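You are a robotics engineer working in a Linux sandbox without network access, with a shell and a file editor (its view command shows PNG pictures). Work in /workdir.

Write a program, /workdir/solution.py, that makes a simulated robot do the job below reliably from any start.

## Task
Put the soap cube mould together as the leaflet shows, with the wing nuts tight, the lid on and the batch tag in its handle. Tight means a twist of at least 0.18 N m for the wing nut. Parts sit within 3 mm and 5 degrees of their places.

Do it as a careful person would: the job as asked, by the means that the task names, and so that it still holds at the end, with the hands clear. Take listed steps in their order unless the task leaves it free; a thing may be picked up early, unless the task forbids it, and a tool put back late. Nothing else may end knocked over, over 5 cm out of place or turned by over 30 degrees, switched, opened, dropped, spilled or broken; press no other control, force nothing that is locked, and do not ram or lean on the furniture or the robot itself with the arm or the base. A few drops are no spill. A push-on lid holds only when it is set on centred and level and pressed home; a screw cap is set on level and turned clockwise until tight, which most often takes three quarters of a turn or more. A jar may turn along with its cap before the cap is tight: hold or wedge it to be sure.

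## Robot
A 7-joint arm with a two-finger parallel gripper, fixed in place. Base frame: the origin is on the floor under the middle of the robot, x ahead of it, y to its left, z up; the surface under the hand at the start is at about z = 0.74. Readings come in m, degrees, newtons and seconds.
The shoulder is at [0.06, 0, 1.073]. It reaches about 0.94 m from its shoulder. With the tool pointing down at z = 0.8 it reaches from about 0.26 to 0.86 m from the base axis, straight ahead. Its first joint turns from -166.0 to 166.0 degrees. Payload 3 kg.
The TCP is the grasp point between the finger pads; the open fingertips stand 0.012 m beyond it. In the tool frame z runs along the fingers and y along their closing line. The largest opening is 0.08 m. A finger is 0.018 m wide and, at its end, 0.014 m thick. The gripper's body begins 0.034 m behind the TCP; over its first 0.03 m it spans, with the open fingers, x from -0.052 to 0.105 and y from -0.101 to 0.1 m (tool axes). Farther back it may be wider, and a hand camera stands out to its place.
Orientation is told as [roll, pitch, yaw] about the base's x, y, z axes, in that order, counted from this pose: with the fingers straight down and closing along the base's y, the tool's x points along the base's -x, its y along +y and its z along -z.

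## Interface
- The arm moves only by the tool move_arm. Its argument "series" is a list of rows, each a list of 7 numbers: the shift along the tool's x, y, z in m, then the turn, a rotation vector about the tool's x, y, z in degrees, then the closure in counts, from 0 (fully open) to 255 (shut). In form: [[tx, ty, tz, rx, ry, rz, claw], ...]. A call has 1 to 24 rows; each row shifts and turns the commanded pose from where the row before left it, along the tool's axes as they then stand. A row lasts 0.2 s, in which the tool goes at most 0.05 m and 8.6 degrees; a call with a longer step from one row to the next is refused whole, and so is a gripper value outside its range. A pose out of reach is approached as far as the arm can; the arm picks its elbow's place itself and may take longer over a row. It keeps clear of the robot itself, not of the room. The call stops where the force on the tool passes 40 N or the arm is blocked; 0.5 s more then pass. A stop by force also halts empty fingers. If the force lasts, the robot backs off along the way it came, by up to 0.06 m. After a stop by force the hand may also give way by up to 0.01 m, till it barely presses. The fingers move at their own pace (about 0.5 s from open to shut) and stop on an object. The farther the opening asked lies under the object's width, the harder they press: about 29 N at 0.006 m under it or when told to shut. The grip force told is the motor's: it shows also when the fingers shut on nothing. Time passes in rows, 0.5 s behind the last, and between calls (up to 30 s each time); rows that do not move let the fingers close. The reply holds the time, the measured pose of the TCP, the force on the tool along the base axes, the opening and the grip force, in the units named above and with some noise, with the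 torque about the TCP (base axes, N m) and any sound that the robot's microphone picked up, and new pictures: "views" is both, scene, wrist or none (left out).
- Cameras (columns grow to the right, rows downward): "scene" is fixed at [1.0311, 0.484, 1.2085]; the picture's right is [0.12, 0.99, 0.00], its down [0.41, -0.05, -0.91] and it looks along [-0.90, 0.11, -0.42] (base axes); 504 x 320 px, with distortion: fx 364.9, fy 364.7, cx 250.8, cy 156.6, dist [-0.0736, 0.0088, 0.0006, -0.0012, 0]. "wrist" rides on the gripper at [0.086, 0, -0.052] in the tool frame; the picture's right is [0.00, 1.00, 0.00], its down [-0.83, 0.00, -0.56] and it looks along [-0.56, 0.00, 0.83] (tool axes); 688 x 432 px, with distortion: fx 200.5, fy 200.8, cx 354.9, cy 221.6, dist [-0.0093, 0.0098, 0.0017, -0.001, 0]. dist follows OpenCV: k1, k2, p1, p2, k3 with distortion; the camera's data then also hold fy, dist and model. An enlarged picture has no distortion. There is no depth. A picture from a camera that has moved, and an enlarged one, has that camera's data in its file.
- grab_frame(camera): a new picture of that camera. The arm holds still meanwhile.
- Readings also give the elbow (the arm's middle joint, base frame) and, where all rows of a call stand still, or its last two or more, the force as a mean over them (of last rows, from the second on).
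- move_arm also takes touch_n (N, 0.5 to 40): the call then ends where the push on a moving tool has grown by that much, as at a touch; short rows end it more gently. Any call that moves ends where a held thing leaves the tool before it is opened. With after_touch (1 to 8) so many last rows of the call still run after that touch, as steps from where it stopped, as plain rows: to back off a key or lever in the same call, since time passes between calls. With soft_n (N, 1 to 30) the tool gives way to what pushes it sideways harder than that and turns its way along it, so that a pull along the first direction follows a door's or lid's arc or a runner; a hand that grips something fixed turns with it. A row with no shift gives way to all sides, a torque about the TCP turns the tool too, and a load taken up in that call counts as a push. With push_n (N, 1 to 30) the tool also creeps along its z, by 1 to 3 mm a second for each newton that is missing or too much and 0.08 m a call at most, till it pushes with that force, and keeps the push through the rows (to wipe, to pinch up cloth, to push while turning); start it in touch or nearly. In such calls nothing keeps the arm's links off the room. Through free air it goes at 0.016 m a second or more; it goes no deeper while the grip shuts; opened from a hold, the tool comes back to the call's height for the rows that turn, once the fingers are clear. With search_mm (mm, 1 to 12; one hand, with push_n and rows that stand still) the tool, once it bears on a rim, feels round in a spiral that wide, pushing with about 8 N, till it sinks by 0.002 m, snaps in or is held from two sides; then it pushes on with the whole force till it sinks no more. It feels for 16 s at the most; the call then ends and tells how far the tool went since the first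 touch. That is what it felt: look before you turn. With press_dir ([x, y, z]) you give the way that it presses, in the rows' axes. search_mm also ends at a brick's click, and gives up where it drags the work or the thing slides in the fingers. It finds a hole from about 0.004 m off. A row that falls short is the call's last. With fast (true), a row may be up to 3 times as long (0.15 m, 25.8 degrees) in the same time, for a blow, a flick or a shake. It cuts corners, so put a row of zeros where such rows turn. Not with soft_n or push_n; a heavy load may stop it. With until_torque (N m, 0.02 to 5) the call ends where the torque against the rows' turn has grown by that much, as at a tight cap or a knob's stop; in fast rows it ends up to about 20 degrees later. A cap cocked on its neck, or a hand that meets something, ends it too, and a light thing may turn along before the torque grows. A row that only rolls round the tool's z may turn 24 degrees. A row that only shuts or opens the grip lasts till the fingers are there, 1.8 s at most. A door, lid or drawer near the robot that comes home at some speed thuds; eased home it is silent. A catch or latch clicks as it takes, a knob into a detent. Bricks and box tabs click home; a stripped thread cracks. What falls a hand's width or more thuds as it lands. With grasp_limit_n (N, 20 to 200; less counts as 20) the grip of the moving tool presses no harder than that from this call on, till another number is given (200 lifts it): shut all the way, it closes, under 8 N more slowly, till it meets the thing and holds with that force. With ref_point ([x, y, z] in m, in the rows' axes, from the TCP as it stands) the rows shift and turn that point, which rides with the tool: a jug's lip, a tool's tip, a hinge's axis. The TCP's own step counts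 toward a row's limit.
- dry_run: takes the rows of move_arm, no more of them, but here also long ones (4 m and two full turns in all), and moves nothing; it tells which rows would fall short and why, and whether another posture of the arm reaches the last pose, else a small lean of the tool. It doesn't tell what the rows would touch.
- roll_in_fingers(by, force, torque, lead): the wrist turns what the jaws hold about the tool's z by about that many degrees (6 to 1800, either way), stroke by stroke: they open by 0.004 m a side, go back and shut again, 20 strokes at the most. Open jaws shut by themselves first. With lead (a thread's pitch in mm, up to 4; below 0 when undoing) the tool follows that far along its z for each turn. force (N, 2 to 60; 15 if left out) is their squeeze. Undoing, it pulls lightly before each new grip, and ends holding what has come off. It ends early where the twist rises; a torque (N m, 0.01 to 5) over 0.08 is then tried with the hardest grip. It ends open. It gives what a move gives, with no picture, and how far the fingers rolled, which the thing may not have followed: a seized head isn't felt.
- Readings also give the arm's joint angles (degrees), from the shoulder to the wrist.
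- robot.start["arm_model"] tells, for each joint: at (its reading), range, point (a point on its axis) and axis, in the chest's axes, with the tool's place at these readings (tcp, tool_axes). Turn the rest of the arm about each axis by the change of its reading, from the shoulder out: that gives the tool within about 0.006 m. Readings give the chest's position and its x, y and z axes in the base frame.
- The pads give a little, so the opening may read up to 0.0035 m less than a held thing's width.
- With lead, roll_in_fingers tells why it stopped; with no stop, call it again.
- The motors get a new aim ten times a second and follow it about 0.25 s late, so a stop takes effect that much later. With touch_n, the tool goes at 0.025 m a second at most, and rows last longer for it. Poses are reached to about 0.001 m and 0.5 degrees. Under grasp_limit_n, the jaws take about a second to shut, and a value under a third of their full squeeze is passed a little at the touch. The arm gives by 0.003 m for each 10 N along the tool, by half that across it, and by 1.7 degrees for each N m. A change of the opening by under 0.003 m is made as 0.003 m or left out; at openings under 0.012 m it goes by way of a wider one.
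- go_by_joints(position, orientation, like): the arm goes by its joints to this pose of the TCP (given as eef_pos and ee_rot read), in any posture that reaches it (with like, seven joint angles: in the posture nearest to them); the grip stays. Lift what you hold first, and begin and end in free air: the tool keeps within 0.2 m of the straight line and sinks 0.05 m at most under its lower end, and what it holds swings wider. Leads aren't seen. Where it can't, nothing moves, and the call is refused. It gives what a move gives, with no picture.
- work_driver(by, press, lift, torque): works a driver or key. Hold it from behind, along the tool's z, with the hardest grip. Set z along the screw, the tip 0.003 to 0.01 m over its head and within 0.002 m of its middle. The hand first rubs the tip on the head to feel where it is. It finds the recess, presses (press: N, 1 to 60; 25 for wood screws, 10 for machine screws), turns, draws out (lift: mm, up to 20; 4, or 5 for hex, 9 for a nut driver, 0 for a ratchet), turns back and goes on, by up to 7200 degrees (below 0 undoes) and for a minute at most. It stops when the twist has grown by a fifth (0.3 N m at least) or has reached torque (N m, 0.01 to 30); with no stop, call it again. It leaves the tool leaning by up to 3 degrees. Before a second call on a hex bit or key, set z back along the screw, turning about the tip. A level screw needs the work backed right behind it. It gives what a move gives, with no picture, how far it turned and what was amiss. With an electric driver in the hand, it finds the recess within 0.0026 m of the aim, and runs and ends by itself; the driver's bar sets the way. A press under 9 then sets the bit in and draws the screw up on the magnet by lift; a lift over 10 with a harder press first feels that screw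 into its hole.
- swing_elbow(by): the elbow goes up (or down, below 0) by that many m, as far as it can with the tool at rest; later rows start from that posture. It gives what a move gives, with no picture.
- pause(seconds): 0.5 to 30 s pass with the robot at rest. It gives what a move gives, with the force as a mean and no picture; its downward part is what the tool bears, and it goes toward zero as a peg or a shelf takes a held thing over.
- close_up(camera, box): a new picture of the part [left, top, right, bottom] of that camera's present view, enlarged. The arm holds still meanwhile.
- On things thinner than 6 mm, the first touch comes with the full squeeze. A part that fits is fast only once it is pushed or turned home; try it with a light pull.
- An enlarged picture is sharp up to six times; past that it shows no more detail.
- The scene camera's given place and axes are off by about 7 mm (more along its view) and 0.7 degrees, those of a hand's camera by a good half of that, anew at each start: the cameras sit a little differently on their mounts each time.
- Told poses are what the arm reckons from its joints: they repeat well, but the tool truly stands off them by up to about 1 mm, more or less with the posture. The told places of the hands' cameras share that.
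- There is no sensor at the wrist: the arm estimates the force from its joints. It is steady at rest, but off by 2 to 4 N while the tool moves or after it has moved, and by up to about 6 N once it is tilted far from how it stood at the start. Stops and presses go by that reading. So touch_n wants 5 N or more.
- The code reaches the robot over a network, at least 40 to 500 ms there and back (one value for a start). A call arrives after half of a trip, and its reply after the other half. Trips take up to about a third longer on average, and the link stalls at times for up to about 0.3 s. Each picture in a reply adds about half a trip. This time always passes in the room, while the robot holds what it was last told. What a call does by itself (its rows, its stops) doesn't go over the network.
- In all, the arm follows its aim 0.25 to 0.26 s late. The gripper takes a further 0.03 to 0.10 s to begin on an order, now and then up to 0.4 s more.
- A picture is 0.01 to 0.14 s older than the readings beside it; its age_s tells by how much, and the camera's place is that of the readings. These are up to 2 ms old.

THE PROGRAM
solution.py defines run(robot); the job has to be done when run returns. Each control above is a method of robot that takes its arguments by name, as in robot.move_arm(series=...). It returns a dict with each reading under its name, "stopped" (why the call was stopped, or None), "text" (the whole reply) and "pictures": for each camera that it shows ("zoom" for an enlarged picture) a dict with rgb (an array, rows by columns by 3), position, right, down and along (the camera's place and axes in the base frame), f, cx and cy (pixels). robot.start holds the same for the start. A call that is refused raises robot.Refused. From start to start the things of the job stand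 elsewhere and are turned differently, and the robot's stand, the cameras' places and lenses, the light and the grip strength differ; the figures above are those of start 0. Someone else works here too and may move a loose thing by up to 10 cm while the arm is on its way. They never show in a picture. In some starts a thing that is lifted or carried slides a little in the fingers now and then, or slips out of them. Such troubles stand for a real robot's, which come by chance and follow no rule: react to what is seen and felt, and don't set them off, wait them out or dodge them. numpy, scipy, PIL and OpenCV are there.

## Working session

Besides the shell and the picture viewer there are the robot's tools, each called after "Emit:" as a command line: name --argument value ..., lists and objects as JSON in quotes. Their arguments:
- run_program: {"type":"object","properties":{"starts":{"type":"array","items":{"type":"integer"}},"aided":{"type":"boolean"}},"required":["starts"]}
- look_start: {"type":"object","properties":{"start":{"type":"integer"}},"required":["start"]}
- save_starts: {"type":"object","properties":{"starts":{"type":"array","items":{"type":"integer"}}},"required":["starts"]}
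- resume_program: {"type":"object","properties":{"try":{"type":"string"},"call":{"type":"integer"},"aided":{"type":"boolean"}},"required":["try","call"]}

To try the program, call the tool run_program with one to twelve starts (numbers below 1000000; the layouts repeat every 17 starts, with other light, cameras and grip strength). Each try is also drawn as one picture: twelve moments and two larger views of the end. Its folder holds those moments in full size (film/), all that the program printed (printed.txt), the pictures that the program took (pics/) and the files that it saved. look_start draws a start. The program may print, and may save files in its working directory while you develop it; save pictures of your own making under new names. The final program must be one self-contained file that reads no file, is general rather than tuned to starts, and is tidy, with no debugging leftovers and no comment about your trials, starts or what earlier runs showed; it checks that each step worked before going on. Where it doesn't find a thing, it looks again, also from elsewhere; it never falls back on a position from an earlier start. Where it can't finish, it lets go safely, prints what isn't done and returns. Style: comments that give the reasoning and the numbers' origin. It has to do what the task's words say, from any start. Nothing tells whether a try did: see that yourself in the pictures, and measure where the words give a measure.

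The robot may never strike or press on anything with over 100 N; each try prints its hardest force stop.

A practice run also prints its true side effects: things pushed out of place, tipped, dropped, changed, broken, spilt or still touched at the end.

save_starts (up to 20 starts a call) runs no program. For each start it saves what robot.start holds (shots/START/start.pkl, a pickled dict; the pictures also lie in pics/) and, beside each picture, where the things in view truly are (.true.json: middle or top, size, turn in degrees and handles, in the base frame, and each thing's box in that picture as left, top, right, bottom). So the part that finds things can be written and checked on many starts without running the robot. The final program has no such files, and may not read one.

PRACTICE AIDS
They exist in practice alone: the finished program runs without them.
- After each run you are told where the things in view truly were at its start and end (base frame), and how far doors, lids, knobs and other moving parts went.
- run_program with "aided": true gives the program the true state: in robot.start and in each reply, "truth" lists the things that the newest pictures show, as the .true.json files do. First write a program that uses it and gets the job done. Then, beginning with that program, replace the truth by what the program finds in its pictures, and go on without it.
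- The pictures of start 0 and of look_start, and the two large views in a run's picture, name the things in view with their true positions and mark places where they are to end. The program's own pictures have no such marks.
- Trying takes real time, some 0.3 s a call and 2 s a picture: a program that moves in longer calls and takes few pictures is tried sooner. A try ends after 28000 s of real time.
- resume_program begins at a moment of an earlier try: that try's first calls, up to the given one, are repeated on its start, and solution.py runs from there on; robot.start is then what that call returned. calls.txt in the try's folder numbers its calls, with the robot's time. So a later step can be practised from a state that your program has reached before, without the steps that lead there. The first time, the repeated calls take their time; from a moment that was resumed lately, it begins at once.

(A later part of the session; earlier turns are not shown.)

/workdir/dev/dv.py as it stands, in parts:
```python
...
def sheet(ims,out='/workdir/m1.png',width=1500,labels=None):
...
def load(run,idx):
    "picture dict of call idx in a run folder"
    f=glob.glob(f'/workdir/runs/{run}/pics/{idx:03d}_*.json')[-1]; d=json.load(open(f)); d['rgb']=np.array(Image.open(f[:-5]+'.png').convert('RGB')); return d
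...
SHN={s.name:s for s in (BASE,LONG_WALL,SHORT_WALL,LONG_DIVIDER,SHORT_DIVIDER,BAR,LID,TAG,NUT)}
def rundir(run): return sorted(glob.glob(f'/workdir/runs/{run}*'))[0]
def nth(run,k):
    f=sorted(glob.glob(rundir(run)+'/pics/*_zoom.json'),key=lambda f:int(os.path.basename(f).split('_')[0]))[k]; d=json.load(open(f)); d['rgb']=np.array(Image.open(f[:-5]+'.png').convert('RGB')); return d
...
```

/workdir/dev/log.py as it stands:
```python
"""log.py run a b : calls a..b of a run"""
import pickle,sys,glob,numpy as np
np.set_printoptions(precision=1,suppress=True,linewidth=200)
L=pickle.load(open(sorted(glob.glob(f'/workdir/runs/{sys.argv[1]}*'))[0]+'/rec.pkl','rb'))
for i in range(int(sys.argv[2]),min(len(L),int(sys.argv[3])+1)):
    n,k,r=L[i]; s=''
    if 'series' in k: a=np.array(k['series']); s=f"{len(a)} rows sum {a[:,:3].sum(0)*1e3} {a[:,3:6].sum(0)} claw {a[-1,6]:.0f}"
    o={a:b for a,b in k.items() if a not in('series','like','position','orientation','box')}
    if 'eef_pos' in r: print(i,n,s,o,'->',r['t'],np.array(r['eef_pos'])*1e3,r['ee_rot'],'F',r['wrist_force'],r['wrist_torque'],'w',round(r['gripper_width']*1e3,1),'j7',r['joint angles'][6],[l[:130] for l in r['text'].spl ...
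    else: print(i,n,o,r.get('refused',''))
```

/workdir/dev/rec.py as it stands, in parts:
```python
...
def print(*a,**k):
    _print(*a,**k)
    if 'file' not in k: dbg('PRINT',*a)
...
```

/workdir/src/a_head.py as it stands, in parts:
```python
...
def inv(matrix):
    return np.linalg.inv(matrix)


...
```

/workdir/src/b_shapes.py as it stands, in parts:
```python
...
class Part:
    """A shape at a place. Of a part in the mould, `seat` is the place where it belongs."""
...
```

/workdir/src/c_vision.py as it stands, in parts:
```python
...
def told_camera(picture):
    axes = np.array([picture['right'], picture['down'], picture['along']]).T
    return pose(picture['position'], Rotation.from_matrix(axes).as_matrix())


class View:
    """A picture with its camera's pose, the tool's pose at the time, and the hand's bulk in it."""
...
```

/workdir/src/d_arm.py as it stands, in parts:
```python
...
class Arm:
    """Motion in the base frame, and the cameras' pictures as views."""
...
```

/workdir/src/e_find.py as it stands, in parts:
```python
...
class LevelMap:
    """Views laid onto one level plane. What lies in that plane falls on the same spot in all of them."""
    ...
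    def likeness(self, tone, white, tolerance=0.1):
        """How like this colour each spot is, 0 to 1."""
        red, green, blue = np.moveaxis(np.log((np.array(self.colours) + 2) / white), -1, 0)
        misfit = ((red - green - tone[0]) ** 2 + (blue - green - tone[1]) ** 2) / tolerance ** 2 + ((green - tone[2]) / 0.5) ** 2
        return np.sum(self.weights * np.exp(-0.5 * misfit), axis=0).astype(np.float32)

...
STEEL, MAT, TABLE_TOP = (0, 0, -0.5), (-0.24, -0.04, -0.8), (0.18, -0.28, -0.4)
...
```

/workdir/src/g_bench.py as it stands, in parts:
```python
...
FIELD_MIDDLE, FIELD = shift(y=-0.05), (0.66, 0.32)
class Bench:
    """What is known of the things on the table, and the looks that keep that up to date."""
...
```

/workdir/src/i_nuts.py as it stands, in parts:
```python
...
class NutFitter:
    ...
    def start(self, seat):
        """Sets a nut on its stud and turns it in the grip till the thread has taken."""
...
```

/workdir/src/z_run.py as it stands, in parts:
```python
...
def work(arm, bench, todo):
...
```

Emit:
run_program --starts '[19,23,26,29]'

```text
start 19: the program ran to its end; ended at 1604 s after 1007 calls; force stops 0; side effects: none; picture: runs/024_start19/film.png
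truly, at the start (base frame, m): cube mould base middle [0.185, 0.721, 0.793], turned -1.0 degrees; long mould wall middle [-0.098, 0.623, 0.774], turned -1.0 degrees; short mould wall middle [0.538, 0.647, 0.774], turned -91.0 degrees; long divider middle [0.482, 0.793, 0.771], turned -1.0 degrees; clamp bar middle [0.181, 0.586, 0.762], turned 89.0 degrees; long mould wall middle [-0.143, 0.58, 0.774], turned 1.0 degrees; short mould wall middle [0.583, 0.646, 0.774], turned 89.0 degrees; long divider middle [0.481, 0.751, 0.771], turned -1.0 degrees; clamp bar middle [0.18, 0.524, 0.762], turned 89.0 degrees; short divider middle [0.368, 0.651, 0.771], turned 89.0 degrees; short divider middle [0.409, 0.65, 0.771], turned 89.0 degrees; short divider middle [0.45, 0.649, 0.771], turned 89.0 degrees; short divider middle [0.491, 0.648, 0.771], turned 89.0 degrees; mould lid middle [-0.1, 0.748, 0.767], turned -1.0 degrees; batch tag middle [0.55, 0.532, 0.774], turned -1.0 degrees; wing nut middle [0.471, 0.489, 0.758], turned -170.0 degrees
truly, at the end (base frame, m): cube mould base middle [0.184, 0.717, 0.793], turned -2.0 degrees; long mould wall middle [0.186, 0.788, 0.794], turned -2.0 degrees; short mould wall middle [0.289, 0.715, 0.794], turned -92.0 degrees; long divider middle [0.184, 0.698, 0.791], turned -2.0 degrees; clamp bar middle [0.308, 0.712, 0.824], turned 178.0 degrees; long mould wall middle [0.182, 0.648, 0.794], turned 178.0 degrees; short mould wall middle [0.079, 0.723, 0.794], turned 88.0 degrees; long divider middle [0.185, 0.739, 0.791], turned -2.0 degrees; clamp bar middle [0.059, 0.722, 0.824], turned 178.0 degrees; short divider middle [0.123, 0.721, 0.791], turned -92.0 degrees; short divider middle [0.164, 0.719, 0.791], turned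 88.0 degrees; short divider middle [0.205, 0.718, 0.791], turned 88.0 degrees; short divider middle [0.245, 0.716, 0.791], turned 88.0 degrees; mould lid middle [0.185, 0.716, 0.832], turned -2.0 degrees; batch tag middle [0.185, 0.716, 0.861], turned -2.0 degrees; wing nut middle [0.311, 0.783, 0.838], turned -136.0 degrees
the batch tag would not go in; looking again
real s 2344 cpu 220

start 23: the program ran to its end; ended at 2031 s after 1342 calls; force stops 0; side effects: none; picture: runs/024_start23/film.png
truly, at the start (base frame, m): cube mould base middle [0.165, 0.72, 0.793], turned 0.0 degrees; long mould wall middle [-0.212, 0.617, 0.774], turned 171.0 degrees; short mould wall middle [0.52, 0.655, 0.774], turned -90.0 degrees; long divider middle [0.46, 0.8, 0.771], turned 0.0 degrees; clamp bar middle [0.165, 0.585, 0.762], turned 90.0 degrees; long mould wall middle [-0.082, 0.55, 0.774], turned -5.0 degrees; short mould wall middle [0.565, 0.655, 0.774], turned 90.0 degrees; long divider middle [0.46, 0.758, 0.771], turned 0.0 degrees; clamp bar middle [0.165, 0.523, 0.762], turned 90.0 degrees; short divider middle [0.35, 0.655, 0.771], turned 90.0 degrees; short divider middle [0.391, 0.655, 0.771], turned 90.0 degrees; short divider middle [0.432, 0.655, 0.771], turned 90.0 degrees; short divider middle [0.473, 0.655, 0.771], turned 90.0 degrees; mould lid middle [-0.118, 0.748, 0.767], turned 176.0 degrees; batch tag middle [0.535, 0.54, 0.774], turned 0.0 degrees; wing nut middle [0.289, 0.57, 0.758], turned 23.0 degrees
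truly, at the end (base frame, m): cube mould base middle [0.164, 0.718, 0.793], turned -1.0 degrees; long mould wall middle [0.163, 0.648, 0.794], turned 179.0 degrees; short mould wall middle [0.271, 0.718, 0.794], turned -91.0 degrees; long divider middle [0.164, 0.699, 0.791], turned -1.0 degrees; clamp bar middle [0.289, 0.717, 0.824], turned 179.0 degrees; long mould wall middle [0.165, 0.789, 0.794], turned -1.0 degrees; short mould wall middle [0.059, 0.721, 0.794], turned 89.0 degrees; long divider middle [0.164, 0.74, 0.791], turned -1.0 degrees; clamp bar middle [0.039, 0.721, 0.824], turned 179.0 degrees; short divider middle [0.103, 0.721, 0.791], turned -91.0 degrees; short divider middle [0.143, 0.72, 0.791], turned 89.0 degrees; short divider middle [0.184, 0.719, 0.791], turned 89.0 degrees; short divider middle [0.225, 0.719, 0.791], turned 89.0 degrees; mould lid middle [0.166, 0.717, 0.832], turned 179.0 degrees; batch tag middle [0.542, 0.54, 0.781], turned 1.0 degrees; wing nut middle [0.039, 0.65, 0.838], turned -175.0 degrees
the batch tag would not go in; looking again
the batch tag would not go in; looking again
the batch tag would not go in; looking again
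Stopped: the batch tag would not go in. Not done: batch tag.
real s 3603 cpu 297

start 26: the program ran to its end; ended at 1489 s after 878 calls; force stops 1, the hardest at 40 N; side effects: none; picture: runs/024_start26/film.png
truly, at the start (base frame, m): cube mould base middle [0.411, 0.601, 0.793], turned -45.0 degrees; long mould wall middle [0.139, 0.724, 0.774], turned -45.0 degrees; short mould wall middle [0.617, 0.304, 0.774], turned -135.0 degrees; long divider middle [0.677, 0.449, 0.771], turned -45.0 degrees; clamp bar middle [0.316, 0.505, 0.762], turned 45.0 degrees; long mould wall middle [0.1, 0.685, 0.774], turned 135.0 degrees; short mould wall middle [0.649, 0.272, 0.774], turned 45.0 degrees; long divider middle [0.647, 0.419, 0.771], turned -45.0 degrees; clamp bar middle [0.272, 0.461, 0.762], turned 45.0 degrees; short divider middle [0.496, 0.424, 0.771], turned 45.0 degrees; short divider middle [0.525, 0.395, 0.771], turned 45.0 degrees; short divider middle [0.554, 0.366, 0.771], turned 45.0 degrees; short divider middle [0.583, 0.337, 0.771], turned 45.0 degrees; mould lid middle [0.237, 0.827, 0.767], turned -47.0 degrees; batch tag middle [0.546, 0.212, 0.774], turned -45.0 degrees; wing nut middle [0.165, 0.527, 0.758], turned -106.0 degrees
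truly, at the end (base frame, m): cube mould base middle [0.41, 0.598, 0.793], turned -46.0 degrees; long mould wall middle [0.461, 0.647, 0.794], turned -46.0 degrees; short mould wall middle [0.485, 0.523, 0.794], turned -136.0 degrees; long divider middle [0.396, 0.584, 0.791], turned -46.0 degrees; clamp bar middle [0.497, 0.508, 0.824], turned 134.0 degrees; long mould wall middle [0.36, 0.55, 0.794], turned 134.0 degrees; short mould wall middle [0.338, 0.675, 0.794], turned 44.0 degrees; long divider middle [0.426, 0.613, 0.791], turned -46.0 degrees; clamp bar middle [0.324, 0.688, 0.824], turned 134.0 degrees; short divider middle [0.369, 0.643, 0.791], turned -136.0 degrees; short divider middle [0.397, 0.613, 0.791], turned -136.0 degrees; short divider middle [0.425, 0.584, 0.791], turned 44.0 degrees; short divider middle [0.453, 0.555, 0.791], turned 44.0 degrees; mould lid middle [0.237, 0.827, 0.767], turned -47.0 degrees; batch tag middle [0.546, 0.212, 0.774], turned -45.0 degrees; wing nut middle [0.547, 0.557, 0.838], turned -50.0 degrees
the arm was stopped on its way: stopped in row 5: the held thing left the tool; the commanded pose is now the measured one; looking again
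the hand finds no room at a wing nut; looking again
the hand finds no room at a wing nut; looking again
the hand finds no room at a wing nut; looking again
Stopped: the hand finds no room at a wing nut. Not done: wing nut, lid, batch tag.
real s 1911 cpu 207

start 29: the program ran to its end; ended at 273 s after 132 calls; force stops 0; side effects: none; picture: runs/024_start29/film.png
truly, at the start (base frame, m): cube mould base middle [0.215, 0.62, 0.793], turned 0.0 degrees; long mould wall middle [-0.065, 0.515, 0.774], turned 0.0 degrees; short mould wall middle [0.57, 0.555, 0.774], turned -90.0 degrees; long divider middle [0.51, 0.7, 0.771], turned 0.0 degrees; clamp bar middle [0.215, 0.485, 0.762], turned 90.0 degrees; long mould wall middle [-0.151, 0.42, 0.774], turned 4.0 degrees; short mould wall middle [0.615, 0.555, 0.774], turned 90.0 degrees; long divider middle [0.51, 0.658, 0.771], turned 0.0 degrees; clamp bar middle [0.215, 0.423, 0.762], turned 90.0 degrees; short divider middle [0.4, 0.555, 0.771], turned 90.0 degrees; short divider middle [0.441, 0.555, 0.771], turned 90.0 degrees; short divider middle [0.482, 0.555, 0.771], turned 90.0 degrees; short divider middle [0.523, 0.555, 0.771], turned 90.0 degrees; mould lid middle [-0.097, 0.665, 0.767], turned -158.0 degrees; batch tag middle [0.585, 0.44, 0.774], turned 0.0 degrees; wing nut middle [0.355, 0.405, 0.758], turned -128.0 degrees
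truly, at the end (base frame, m): cube mould base middle [0.215, 0.62, 0.793], turned 0.0 degrees; long mould wall middle [0.215, 0.69, 0.794], turned 0.0 degrees; short mould wall middle [0.57, 0.555, 0.774], turned -90.0 degrees; long divider middle [0.51, 0.7, 0.771], turned 0.0 degrees; clamp bar middle [0.215, 0.423, 0.772], turned 90.0 degrees; long mould wall middle [-0.151, 0.42, 0.774], turned 4.0 degrees; short mould wall middle [0.615, 0.555, 0.774], turned 90.0 degrees; long divider middle [0.51, 0.658, 0.771], turned 0.0 degrees; clamp bar middle [0.215, 0.423, 0.762], turned 90.0 degrees; short divider middle [0.4, 0.555, 0.771], turned 90.0 degrees; short divider middle [0.441, 0.555, 0.771], turned 90.0 degrees; short divider middle [0.482, 0.555, 0.771], turned 90.0 degrees; short divider middle [0.523, 0.555, 0.771], turned 90.0 degrees; mould lid middle [-0.097, 0.665, 0.767], turned -158.0 degrees; batch tag middle [0.585, 0.44, 0.774], turned 0.0 degrees; wing nut middle [0.355, 0.405, 0.758], turned -128.0 degrees
go_by_joints was refused: it found no way there; nothing moved; looking again
go_by_joints was refused: it found no way there; nothing moved; looking again
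go_by_joints was refused: it found no way there; nothing moved; looking again
Stopped: go_by_joints was refused: it found no way there; nothing moved. Not done: long wall, short wall, short wall, long divider, long divider, short divider, short divider, short divider, short divider, clamp bar, clamp bar, wing nut, wing nut, wing nut, wing nut, lid, batch tag.
real s 290 cpu 71
```

```bash
cd /workdir
awk '/===== lid/{f=1} f' runs/024_start19/dbg.txt | grep -v 'force on the tool changed' | grep -v mould | cut -c1-140 | awk 'NR<22' ; echo ...; tail -9 runs/024_start19/dbg.txt | grep -v mould| cut -c1-140;  echo; awk '/===== batch/{f=1} f' runs/024_start23/dbg.txt | grep -v 'force on the tool changed' | cut -c1-140 | head -16; echo; grep -n -B7 -A8 'PRINT the arm was' runs/024_start26/dbg.txt | cut -c1-170; python3 dev/log.py 024_start29 76 86 | cut -c1-200
```

```text
[821|467] ===== lid grasp 0 0 0 yaw -2 way 0.0 t 1394.3
[825|468]   part  [ 0.11  0.29 -0.28  0.14  0.11 -0.03] 0.78 347
[830|468]   lifted 19.2 [-0.4  1.4 -1.5] [-0.11 -0.18 -0.17]
[835|470]   seen  [ 0.06  0.44 35.51  0.36  0.18 -0.26]
[837|470]   down  (0, 0, 0) [-0.21 -0.17  7.8  -0.14 -0.12 -0.26] [-0.4  0.  -1.7]
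[839|472]   seen  [-0.16 -0.06  7.61 -0.21 -0.22 -0.18]
[841|472]   down  (0, 0, 0) [-0.15  1.06  0.71  0.19 -0.12 -0.08] [-0.1 -1.5  5.1]
[845|473]   check [-0.27  0.95  0.79  0.2   0.16 -0.09]
[845|473] ===== batch tag grasp 0 0 0 yaw -2 way 0.0 t 1432.7
[849|474]   part  [-3.77 -0.41 -0.12 -1.59  0.02 -0.1 ] 0.63 64
[854|474]   lifted 1.5 [ 0.2 -0.4 -0.1] [-0.07  0.11 -0.22]
[859|476]   seen  [ 2.7   0.71 37.24  0.09 -0.12  0.12]
[861|476]   down  (0, 0, 0) [-0.05  0.17  8.24  0.09 -0.12  0.12] [-0.2 -1.2 -0.8]
[863|478]   seen  [ 0.45 -0.18  8.4   0.01 -0.39  0.01]
[865|478]   down  (0, 0, 0) [ 0.33  0.51  3.5   0.01 -0.39  0.01] [0.1 0.2 0. ]
[867|480]   seen  [ 0.31  0.75  3.18  0.01 -0.28 -0.28]
[869|480]   down  (0, 0, 0) [-0.69  0.12  3.16  0.11  0.12  0.12] [-0.3  0.5  1.1]
[871|482]   seen  [-1.15  0.47  2.95  0.04  0.04  0.43]
[873|482]   down  (0, 0.7, 0) [0.14 0.8  2.95 0.04 0.03 0.03] [-1.3  1.   0.2]
[875|484]   seen  [ 0.27  0.75  3.41  0.   -0.05 -0.3 ]
[877|484]   down  (0, -0.7, 0) [ 0.03 -0.76  3.21  0.   -0.05 -0.3 ] [0.  0.5 1.1]
...
[997|530]   seen  [-1.68  0.77 34.71  0.58  0.28 -0.26]
[999|530]   down  (0, 0, 0) [ 0.12  0.38  8.4   0.18 -0.12 -0.26] [0.6 2.6 0.4]
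[1001|532]   seen  [-0.59  0.41  8.26  0.12 -0.09  0.13]
[1003|532]   down  (0, 0, 0) [ 0.05  0.03 -3.04  0.12 -0.09  0.13] [ 1.  -0.1 -0.5]
[1007|533]   check [ 0.47  0.05  3.15 -0.16  0.11 -0.  ]
[1007|533] PRINT real s 2344 cpu 220

[802|442] ===== batch tag grasp 0 0 0 yaw 0 way 0.0 t 1433.9
[806|443]   part  [ 0.49 -0.24  0.11  0.02 -0.02 -0.36] 0.83 79
[811|443]   lifted 1.8 [1.  1.8 0. ] [-0.12 -0.04 -0.05]
[816|444]   mould [-0.85 -0.21  0.73  0.    0.19 -0.02] 0.6 | part [ 0.55  0.03 -0.69  0.05  0.15  0.27] 0.87 112
[816|445]   mould [-0.86 -0.2   0.74  0.    0.19 -0.02] 0.6 | part [ 0.55  0.03 -0.81  0.05  0.38  0.25] 0.87 112
[816|445]   seen  [-0.71 -0.24 36.05 -0.05 -0.14 -0.03]
[818|445]   down  (0, 0, 0) [-0.22  0.06  7.65 -0.05 -0.14 -0.03] [2.  0.7 0.7]
[820|446]   mould [0.04 0.2  0.94 0.04 0.17 0.05] 0.6 | part [ 0.3   0.03  0.11  0.09 -0.11 -0.12] 0.79 71
[820|447]   mould [0.04 0.2  0.94 0.04 0.17 0.05] 0.6 | part [ 0.42  0.03  0.14  0.12 -0.36 -0.11] 0.79 71
[820|447]   seen  [-0.54 -0.17  7.32 -0.18 -0.22  0.06]
[822|447]   down  (0, 0, 0) [-0.32  0.64  2.63 -0.18 -0.12  0.06] [1.7 1.7 1. ]
[824|448]   mould [ 0.01 -0.23  0.84  0.01  0.17 -0.01] 0.6 | part [ 0.18 -0.01 -0.11  0.25 -0.11 -0.06] 0.84 66
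[824|449]   mould [ 0.01 -0.23  0.84  0.01  0.17 -0.01] 0.6 | part [ 0.22 -0.01 -0.08  0.27 -0.31 -0.05] 0.84 66
[824|449]   seen  [-0.72  0.55  2.84 -0.4  -0.24  0.14]
[826|449]   down  (0, 0, 0) [ 0.42  0.59  2.85  0.1  -0.04  0.04] [0.  2.3 0.1]
[828|450]   mould [-0.   -0.04  0.81  0.03  0.15  0.04] 0.6 | part [-0.04 -0.08 -0.1   0.08 -0.13  0.13] 0.85 66

211-[349|126]   down  (0, 0, 0) [ 0.62 -0.16 -0.53 -0.19 -0.17  0.04] [1.3 0.7 3.3]
212-[353|127]   mould [ 0.3   0.22  0.39 -0.02 -0.03 -0.02] 0.91 | part [-0.05 -0.59  0.15 -0.13 -0.01 -0.04] 0.95 104
213-[353|127]   check [ 0.5   0.21 -0.28 -0.09 -0.03 -0.2 ]
214-[353|127] ===== clamp bar grasp 0 0 0 yaw -45 way 0.0 t 456.9
215-[357|128]   part  [ 0.5   0.38  0.29 -0.    0.09  0.02] 0.91 91
216-[362|128]   lifted 35.3 [ 1.2  0.8 -0.7] [-0.04  0.04  0.01]
217-[363|128]    stopped: stopped in row 5: the held thing left the tool; the commanded pose is  [ 0.3  0.1 -0.4] [-0.06 -0.07 -0.11] 0.0
218:[363|128] PRINT the arm was stopped on its way: stopped in row 5: the held thing left the tool; the commanded pose is now the measured one; looking again
219-[383|137] survey 6 views, missing ['wing nut']
220-[383|137] ===== clamp bar grasp 0 0 0 yaw -44 way 0.0 t 493.4
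221-[387|138]   part  [-0.21  0.37 -0.19  0.01 -0.24  0.01] 0.91 86
222-[392|138]   lifted 35.3 [ 1.2  0.7 -0.8] [0.02 0.05 0.01]
223-[397|139]   mould [-0.32  0.09  0.39  0.02 -0.08 -0.01] 0.92 | part [ 0.67 -0.19 -1.34 -0.67 -0.08 -0.07] 0.92 174
224-[397|140]   mould [-0.35  0.1   0.33  0.01 -0.04 -0.  ] 0.92 | part [ 0.68  0.02 -1.43  0.57 -0.05 -0.06] 0.93 170
225-[397|140]   seen  [-0.46 -0.34 39.29  0.56  0.04 -0.05]
226-[399|140]   down  (0, 0, 0) [ 0.08  0.03 10.59  0.06  0.04 -0.05] [ 1.6 -0.5  0.3]
76 close_up {'camera': 'wrist'} 
77 close_up {'camera': 'scene'} 
78 go_by_joints {} it found no way there; nothing moved
79 go_by_joints  {} -> 149.8 [-208.   573.7 1027.1] [0.1, 19.9, 90.2] F [-0.1, -0.6, -1.2] [-0.17, -0.01, 0.02] w 30.6 j7 22.4 
80 move_arm 2 rows sum [ 0. -0.  0.] [ 0.  0. -0.] claw 156 {} -> 151.3 [-207.1  573.4 1027.2] [0.1, 19.9, 90.1] F [-0.1, -0.7, -1.2] [-0.21, -0.01, -0.01] w 30.6 j7 22.5 ['mean force: [-0.23, -0.64, 
81 close_up {'camera': 'wrist'} 
82 go_by_joints  {} -> 154.2 [ -58.6  573.  1026.2] [0.1, 19.9, 90.1] F [-0.5, 0.2, 0.3] [-0.35, -0.15, 0.04] w 30.6 j7 10.1 
83 move_arm 2 rows sum [0. 0. 0.] [ 0.  0. -0.] claw 156 {} -> 156.3 [ -57.1  573.7 1027.8] [0.1, 19.9, 90.1] F [-0.8, -0.4, -0.4] [-0.41, -0.17, -0.04] w 30.6 j7 10.0 ['mean force: [-0.6, 0.09, 0.17]
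84 close_up {'camera': 'wrist'} 
85 go_by_joints  {} -> 159.3 [ 121.8  573.5 1027.8] [0.1, 19.9, 90.1] F [0.3, 0.4, -0.7] [-0.19, -0.05, -0.03] w 30.6 j7 -5.3 
86 move_arm 2 rows sum [-0.  0.  0.] [ 0.  0. -0.] claw 156 {} -> 161.4 [ 122.6  573.1 1027.4] [0.1, 19.9, 90.1] F [0.8, 0.1, -1.0] [-0.2, -0.01, 0.0] w 30.6 j7 -5.4 ['mean force: [0.44, 0.22, -0.73]'
```

```bash
cd /workdir && python3 dev/log.py 024_start26 361 365 | cut -c1-330; awk '/===== nut/{f=1} f' runs/024_start26/dbg.txt | grep -v 'force on the tool changed' | grep -v mould | grep -vE 'in hand|turned|pull|at nut|lifted' | cut -c1-160 | head -60; python3 - <<'EOF'
import pickle,numpy as np
L=pickle.load(open('/workdir/runs/024_start29/rec.pkl','rb'))
for i,(n,k,r) in enumerate(L):
    if 'refused' in r:
        j=max(a for a in range(i) if 'eef_pos' in L[a][2])
        print(i,{a:np.round(b,2).tolist() for a,b in k.items()},'from',L[j][2]['eef_pos'],L[j][2]['joint angles'])
L=pickle.load(open('/workdir/runs/024_start26/rec.pkl','rb'))
for i,(n,k,r) in enumerate(L):
    if r.get('stopped') and '40' in r['stopped']: print(i,r['stopped'])
EOF
```

```text
361 move_arm 1 rows sum [0. 0. 0.] [0. 0. 0.] claw 255 {} -> 468.8 [273.1 460.7 781.3] [0.0, -0.1, -44.8] F [0.8, 0.8, 0.3] [-0.01, 0.01, 0.23] w 35.3 j7 105.4 ['mean force: [0.44, 0.48, 0.42]']
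362 move_arm 4 rows sum [ -0.  -0. -25.] [-0.  0.  0.] claw 255 {} -> 470.3 [273.  460.4 805.9] [0.0, -0.1, -44.8] F [1.2, 0.8, -0.7] [-0.04, 0.04, 0.01] w 35.3 j7 106.0 
363 move_arm 5 rows sum [  -0.     0.  -143.5] [-0.  0. -0.] claw 255 {} -> 471.7 [272.9 460.  939.2] [0.3, 0.1, -44.8] F [0.3, 0.1, -0.4] [-0.06, -0.07, -0.11] w 0.0 j7 109.4 ['heard: thud', 'stopped in row 5: the held thing left the tool; the commanded pose is now the measured one']
364 move_arm 1 rows sum [0. 0. 0.] [0. 0. 0.] claw 106 {} -> 473.0 [273.  460.1 939.2] [0.1, 0.0, -44.8] F [1.6, 1.1, 2.1] [-0.2, 0.1, -0.01] w 46.5 j7 109.4 ['mean force: [1.38, 1.06, 1.84]']
365 move_arm 1 rows sum [  0.    0.1 -10.8] [-0. -0.  0.] claw 106 {} -> 473.9 [273.2 460.  949.8] [0.1, 0.0, -44.8] F [1.9, -0.6, 0.2] [0.18, 0.19, -0.04] w 46.5 j7 109.6 
[431|149] ===== nut [0.12 0.07] pitch 0.0 yaws 308.77 44.77 t 561.0
[446|151] spots [ 264. -224.] [ 214. -216.] [ 460. -106.] [-118. -232.] [-214.  156.] [186. 212.] [ 454. -124.]
[453|175]   nut [432.39 257.77 749.65] tilt 0.42 xtilt -0.04 yaw 122.5 low 749.59 0.87
[461|199]   nut [404.54 299.85 749.35] tilt 0.59 xtilt 0.3 yaw 133.86 low 749.26 0.85
[469|223]   nut [641.47 196.21 752.74] tilt 123.35 xtilt -0.95 yaw 29.23 low 740.66 0.76
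[477|247]   nut [165.08 526.48 749.56] tilt 0.22 xtilt 0.22 yaw 73.83 low 749.53 0.89
[477|247] survey 5 views, missing []
[482|248]   over nut [-0.06  0.22  0.   -0.    0.   -0.01] 0.82
[495|250]   on stud [-0.06 -0.48  7.77  0.17 -0.1   0.02] [-0.6  0.   0.5]
[509|274]   nut [547.09 556.53 835.93] tilt 0.13 xtilt 0.13 yaw 45.17 low 835.91 0.85
[559|274]    stopped: stopped in row 8: the torque grew by the amount asked; the commanded p [-0.3 -0.2  0. ] [ 0.08 -0.06  0.36] 18.8
[560|274]   free [-0.11  0.03  0.14] 106.6
[561|274]    stopped: stopped in row 13: the torque grew by the amount asked; the commanded  [ 0.1  1.1 -0.1] [-0.08 -0.14  0.53] 18.2
[561|274]   tight True stroke 10 lean 0 [-0.08 -0.14  0.53] [ 0.1  1.1 -0.1] 90.9 18.2
[569|298]   nut [547.05 556.47 829.07] tilt 0.7 xtilt 0.58 yaw 130.44 low 828.97 0.87
[569|298] ===== nut [-0.12 -0.07] pitch 0.0 yaws 331.51 67.51 t 847.9
[569|298]   move nut 0.02 tilt 0.42 leans 0.0 0.0 left 0.42 swing 0 [467.47 280.94 748.79]
[573|299]   over nut [-0.18  0.28  0.   -0.   -0.   -0.14] 0.86
[584|299]   set down [-0.    0.64 -1.31 -0.1   0.2   0.  ] [0.1 0.8 0.6]
[594|323]   nut [467.56 281.31 749.4 ] tilt 0.5 xtilt 0.5 yaw 122.91 low 749.33 0.87
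[599|324]   over nut [ 0.14  0.18  0.    0.   -0.    0.04] 0.82
[612|326]   on stud [-0.11 -0.66  8.02 -0.03 -0.12 -0.3 ] [ 0.4  1.7 -0.1]
[626|350]   nut [273.74 638.94 836.08] tilt 1.0 xtilt 0.99 yaw -112.11 low 835.94 0.8
[676|350]    stopped: stopped in row 5: the torque grew by the amount asked; the commanded p [0.9 0.8 0.1] [-0.03  0.1   0.  ] 20.1
[677|350]   free [0.17 0.04 0.05] 140.0
[678|350]    stopped: stopped in row 16: the torque grew by the amount asked; the commanded  [0.  0.6 0.7] [-0.17 -0.02  0.28] 19.5
[678|350]   tight True stroke 10 lean 0 [-0.17 -0.02  0.28] [0.  0.6 0.7] 118.7 19.5
[686|374]   nut [273.64 638.89 829.23] tilt 0.38 xtilt 0.02 yaw -20.1 low 829.17 0.83
[686|374] ===== nut [-0.12  0.07] pitch 0.0 yaws 326.84 62.84 t 1100.3
[690|375]   over nut [ 0.14  0.21  0.    0.    0.   -0.16] 0.83
[703|377]   on stud [-0.25 -0.15  7.58 -0.05  0.06 -0.13] [-0.3  0.4 -0.9]
[717|401]   nut [374.84 736.59 835.66] tilt 0.83 xtilt -0.81 yaw -117.24 low 835.53 0.87
[767|401]    stopped: stopped in row 7: the torque grew by the amount asked; the commanded p [0.4 0.5 0.5] [0.16 0.   0.42] 18.2
[768|401]   free [ 0.07 -0.11  0.05] 131.3
[769|401]    stopped: stopped in row 12: the torque grew by the amount asked; the commanded  [ 0.6  0.3 -0.7] [0.09 0.07 0.11] 29.7
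[769|401]   tight True stroke 10 lean 0 [0.09 0.07 0.11] [ 0.6  0.3 -0.7] 116.8 29.7
[777|425]   nut [374.94 736.32 829.37] tilt 0.51 xtilt 0.23 yaw -28.11 low 829.3 0.88
[777|425] ===== nut [ 0.12 -0.07] pitch 0.0 yaws 309.93 45.93 t 1301.4
[777|425]   move nut 0.03 tilt 123.35 leans 15.0 40.0 left 68.36 swing -30 [602.27 232.89 748.79]
[781|426]   over nut [ 0.21 -0.41  0.   -0.   -0.    0.64] 0.89
[792|426]   set down [ 1.33  0.28 -1.55  0.18 -0.1   0.03] [0.1 0.  0.1]
[802|450]   nut [602.42 236.18 761.69] tilt 123.17 xtilt 0.46 yaw -1.28 low 749.77 0.8
[802|450] PRINT the hand finds no room at a wing nut; looking again
[821|452] spots [ 402. -116.] [ 390. -130.] [430. 242.] [246. 242.] [442. 228.] [458. 242.] [-278.  226.]
[828|476]   nut [602.78 236.01 761.61] tilt 122.78 xtilt 0.33 yaw -1.53 low 749.82 0.8
[828|476] survey 6 views, missing []
[828|476] ===== nut [ 0.12 -0.07] pitch 0.0 yaws 309.93 45.93 t 1394.5
[828|476] PRINT the hand finds no room at a wing nut; looking again
[844|478] spots [ 402. -118.] [-204.  156.] [184. 212.] [-426.  216.] [ 392. -134.] [354. 216.] [-416.  196.]
[851|502]   nut [602.84 236.2  760.84] tilt 122.66 xtilt 0.39 yaw -1.76 low 749.07 0.8
[851|502] survey 5 views, missing []
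[851|502] ===== nut [ 0.12 -0.07] pitch 0.0 yaws 309.93 45.93 t 1435.7
[851|502] PRINT the hand finds no room at a wing nut; looking again
[870|504] spots [ 402. -118.] [-266.  222.] [430. 242.] [444. 230.] [ 390. -132.] [246. 242.] [458. 242.]
[877|528]   nut [602.93 236.13 761.24] tilt 122.98 xtilt 0.13 yaw -1.7 low 749.44 0.81
[877|528] survey 6 views, missing []
[877|528] ===== nut [ 0.12 -0.07] pitch 0.0 yaws 309.93 45.93 t 1478.2
[877|528] PRINT Stopped: the hand finds no room at a wing nut. Not done: wing nut, lid, batch tag.
[878|528] PRINT real s 1911 cpu 207
78 {'position': [-0.15, 0.42, 0.95], 'orientation': [0.0, 0.0, 4.25], 'like': [116.68, 25.0, 0.0, 105.0, 0.0, 50.0, 112.42]} from [0.2151, 0.6894, 0.9504] [77.2, 34.6, 0.2, 86.7, -0.2, 58.6, 77.5]
97 {'position': [-0.15, 0.42, 0.95], 'orientation': [0.0, -0.0, 4.24], 'like': [116.67, 25.0, 0.0, 105.0, 0.0, 50.0, 112.43]} from [0.5893, 0.5031, 1.0271] [51.7, 56.1, -10.8, 37.4, -5.2, 101.1, -45.5]
113 {'position': [-0.15, 0.42, 0.95], 'orientation': [0.0, -0.0, 4.26], 'like': [116.65, 25.0, 0.0, 105.0, 0.0, 50.0, 112.39]} from [0.5251, 0.5556, 1.0273] [56.8, 56.0, -8.3, 37.1, -5.4, 102.9, -39.4]
132 {'position': [-0.15, 0.42, 0.95], 'orientation': [0.0, -0.0, 4.25], 'like': [116.62, 25.0, 0.0, 105.0, 0.0, 50.0, 112.37]} from [0.5897, 0.5031, 1.0272] [51.6, 56.4, -10.6, 36.9, -5.4, 101.4, -45.6]
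125 stopped in row 3: the force on the tool passed its limit at 40 N (the readings are from after the stop); the commanded pose is now the measured one
```

```bash
cd /workdir && python3 dev/log.py 024_start26 121 128 | cut -c1-250; grep -n -B3 -A6 'limit at\|passed its' runs/024_start26/dbg.txt | cut -c1-150; cat >> dev/dv.py <<'EOF'
class _R: pass
def restore(run,call):
    "arm, bench (as saved at that call) and the call log"
    d=rundir(run); L=pickle.load(open(d+'/rec.pkl','rb')); r=_R(); r.start=L[0][2]
    for p,sh in zip(('wrist','scene'),((432,688,3),(320,504,3))): r.start['pictures'][p]['rgb']=np.zeros(sh)
    arm=Arm(r); s=pickle.loads(pickle.load(open(d+'/states.pkl','rb'))[call]); arm.mount,arm.room_camera=s['mount'],s['room']
    bench=Bench(arm); bench.base=s['base']; bench.white=s['white']; bench.built=[Part(SHN[n],p,q) for n,p,q in s['built']]; bench.loose=[Part(SHN[n],p) for n,p in s['loose']]
    return arm,bench,L
def views_of(run,arm,L,a,b,camera='wrist'):
    out=[]; w=.08
    for i,(n,k,r) in enumerate(L[:b+1]):
        w=r.get('gripper_width',w)
        if i>=a and n=='close_up' and k['camera']==camera:
            p=nth(run,r['pictures']['zoom']['ordinal'])
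            if camera=='wrist': t=told_camera(p)@inv(arm.told_mount); out.append(View(p,t@arm.mount,t,w))
            else: out.append(View(p,arm.room_camera))
    return out
EOF
cd dev && python3 - <<'EOF'
from dv import *
arm,bench,L=restore('024_start26',777); V=views_of('024_start26',arm,L,431,446)
chart=LevelMap(V,bench.mat@FIELD_MIDDLE,FIELD)
im=np.sum(chart.weights[...,None]*np.array(chart.colours),0)
mat,table=(chart.likeness(t,bench.white,.07) for t in (MAT,TABLE_TOP))
g=np.dstack([table,mat,0*mat])*255
sheet([cv2.resize(x[::-1].astype(np.uint8),None,fx=1.4,fy=1.4) for x in (im,g)],width=1000)
EOF
```

```text
121 move_arm 13 rows sum [-0.8 -0.1 63. ] [-0. -0.  0.] claw 255 {'touch_n': 10} -> 167.8 [362.6 549.1 869.6] [0.1, 0.7, 134.7] F [0.8, -0.7, 0.9] [-0.04, 0.14, -0.12] w 19.8 j7 -71.8 ["stopped in row 3: the force on the tool changed by as much as wa
122 close_up {'camera': 'wrist'} 
123 close_up {'camera': 'scene'} 
124 move_arm 2 rows sum [-0.2  0.  -3.4] [-0.   0.2 -0.2] claw 255 {} -> 169.6 [362.5 548.9 872.9] [0.1, 0.8, 134.7] F [0.5, 0.5, -2.4] [-0.13, 0.09, -0.02] w 19.8 j7 -71.8 
125 move_arm 13 rows sum [-0.8 -0.2 63.2] [ 0. -0.  0.] claw 255 {'touch_n': 10} -> 170.6 [362.7 548.9 869.4] [0.1, 0.8, 134.7] F [0.9, -0.1, -1.8] [0.09, 0.06, 0.03] w 19.8 j7 -71.8 ['stopped in row 3: the force on the tool passed its limit at 40 N 
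126 close_up {'camera': 'wrist'} 
127 close_up {'camera': 'scene'} 
128 move_arm 2 rows sum [-0.2  0.  -3.1] [-0.1  0.1  0.6] claw 255 {} -> 172.4 [362.5 548.8 872.5] [0.1, 0.8, 134.2] F [1.6, 0.0, -1.2] [0.05, 0.2, -0.05] w 19.8 j7 -71.3 
63-[123|59]   mould [-0.05  0.04  0.2   0.08 -0.11  0.  ] 0.91 | part [ 0.02  0.   -0.    0.11 -0.01  0.04] 0.93 161
64-[123|60]   mould [-0.05  0.04  0.2   0.08 -0.11  0.  ] 0.91 | part [ 0.02  0.   -0.    0.11 -0.01  0.04] 0.93 161
65-[123|60]   seen  [-0.07 -0.01 56.78 -0.01 -0.17  0.25]
66:[125|60]    stopped: stopped in row 3: the force on the tool passed its limit at 40 N (the  [ 0.9 -0.1 -1.8] [0.09 0.06 0.03] 19.8
67-[125|60]   down  (0, 0, 0.4) [-0.36  0.06 56.58 -0.01 -0.07  0.25] [ 0.9 -0.1 -1.8]
68-[127|61]   mould [ 0.05 -0.08  0.21  0.09 -0.1   0.02] 0.9 | part [-0.07  0.01 -0.03  0.11  0.01  0.07] 0.93 162
69-[127|62]   mould [ 0.05 -0.08  0.21  0.09 -0.1   0.02] 0.9 | part [-0.07  0.01 -0.03  0.11  0.    0.07] 0.93 162
70-[127|62]   seen  [-0.22 -0.1  56.6  -0.1  -0.06  0.16]
71-[129|62]    stopped: stopped in row 4: the force on the tool changed by as much as was aske [ 2.2 -1.4 -1.4] [0.16 0.37 0.16] 19.8
72-[129|62]   down  (0, 0, -0.4) [-1.38 -0.53 50.41 -0.1  -0.56 -0.14] [ 2.2 -1.4 -1.4]
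```

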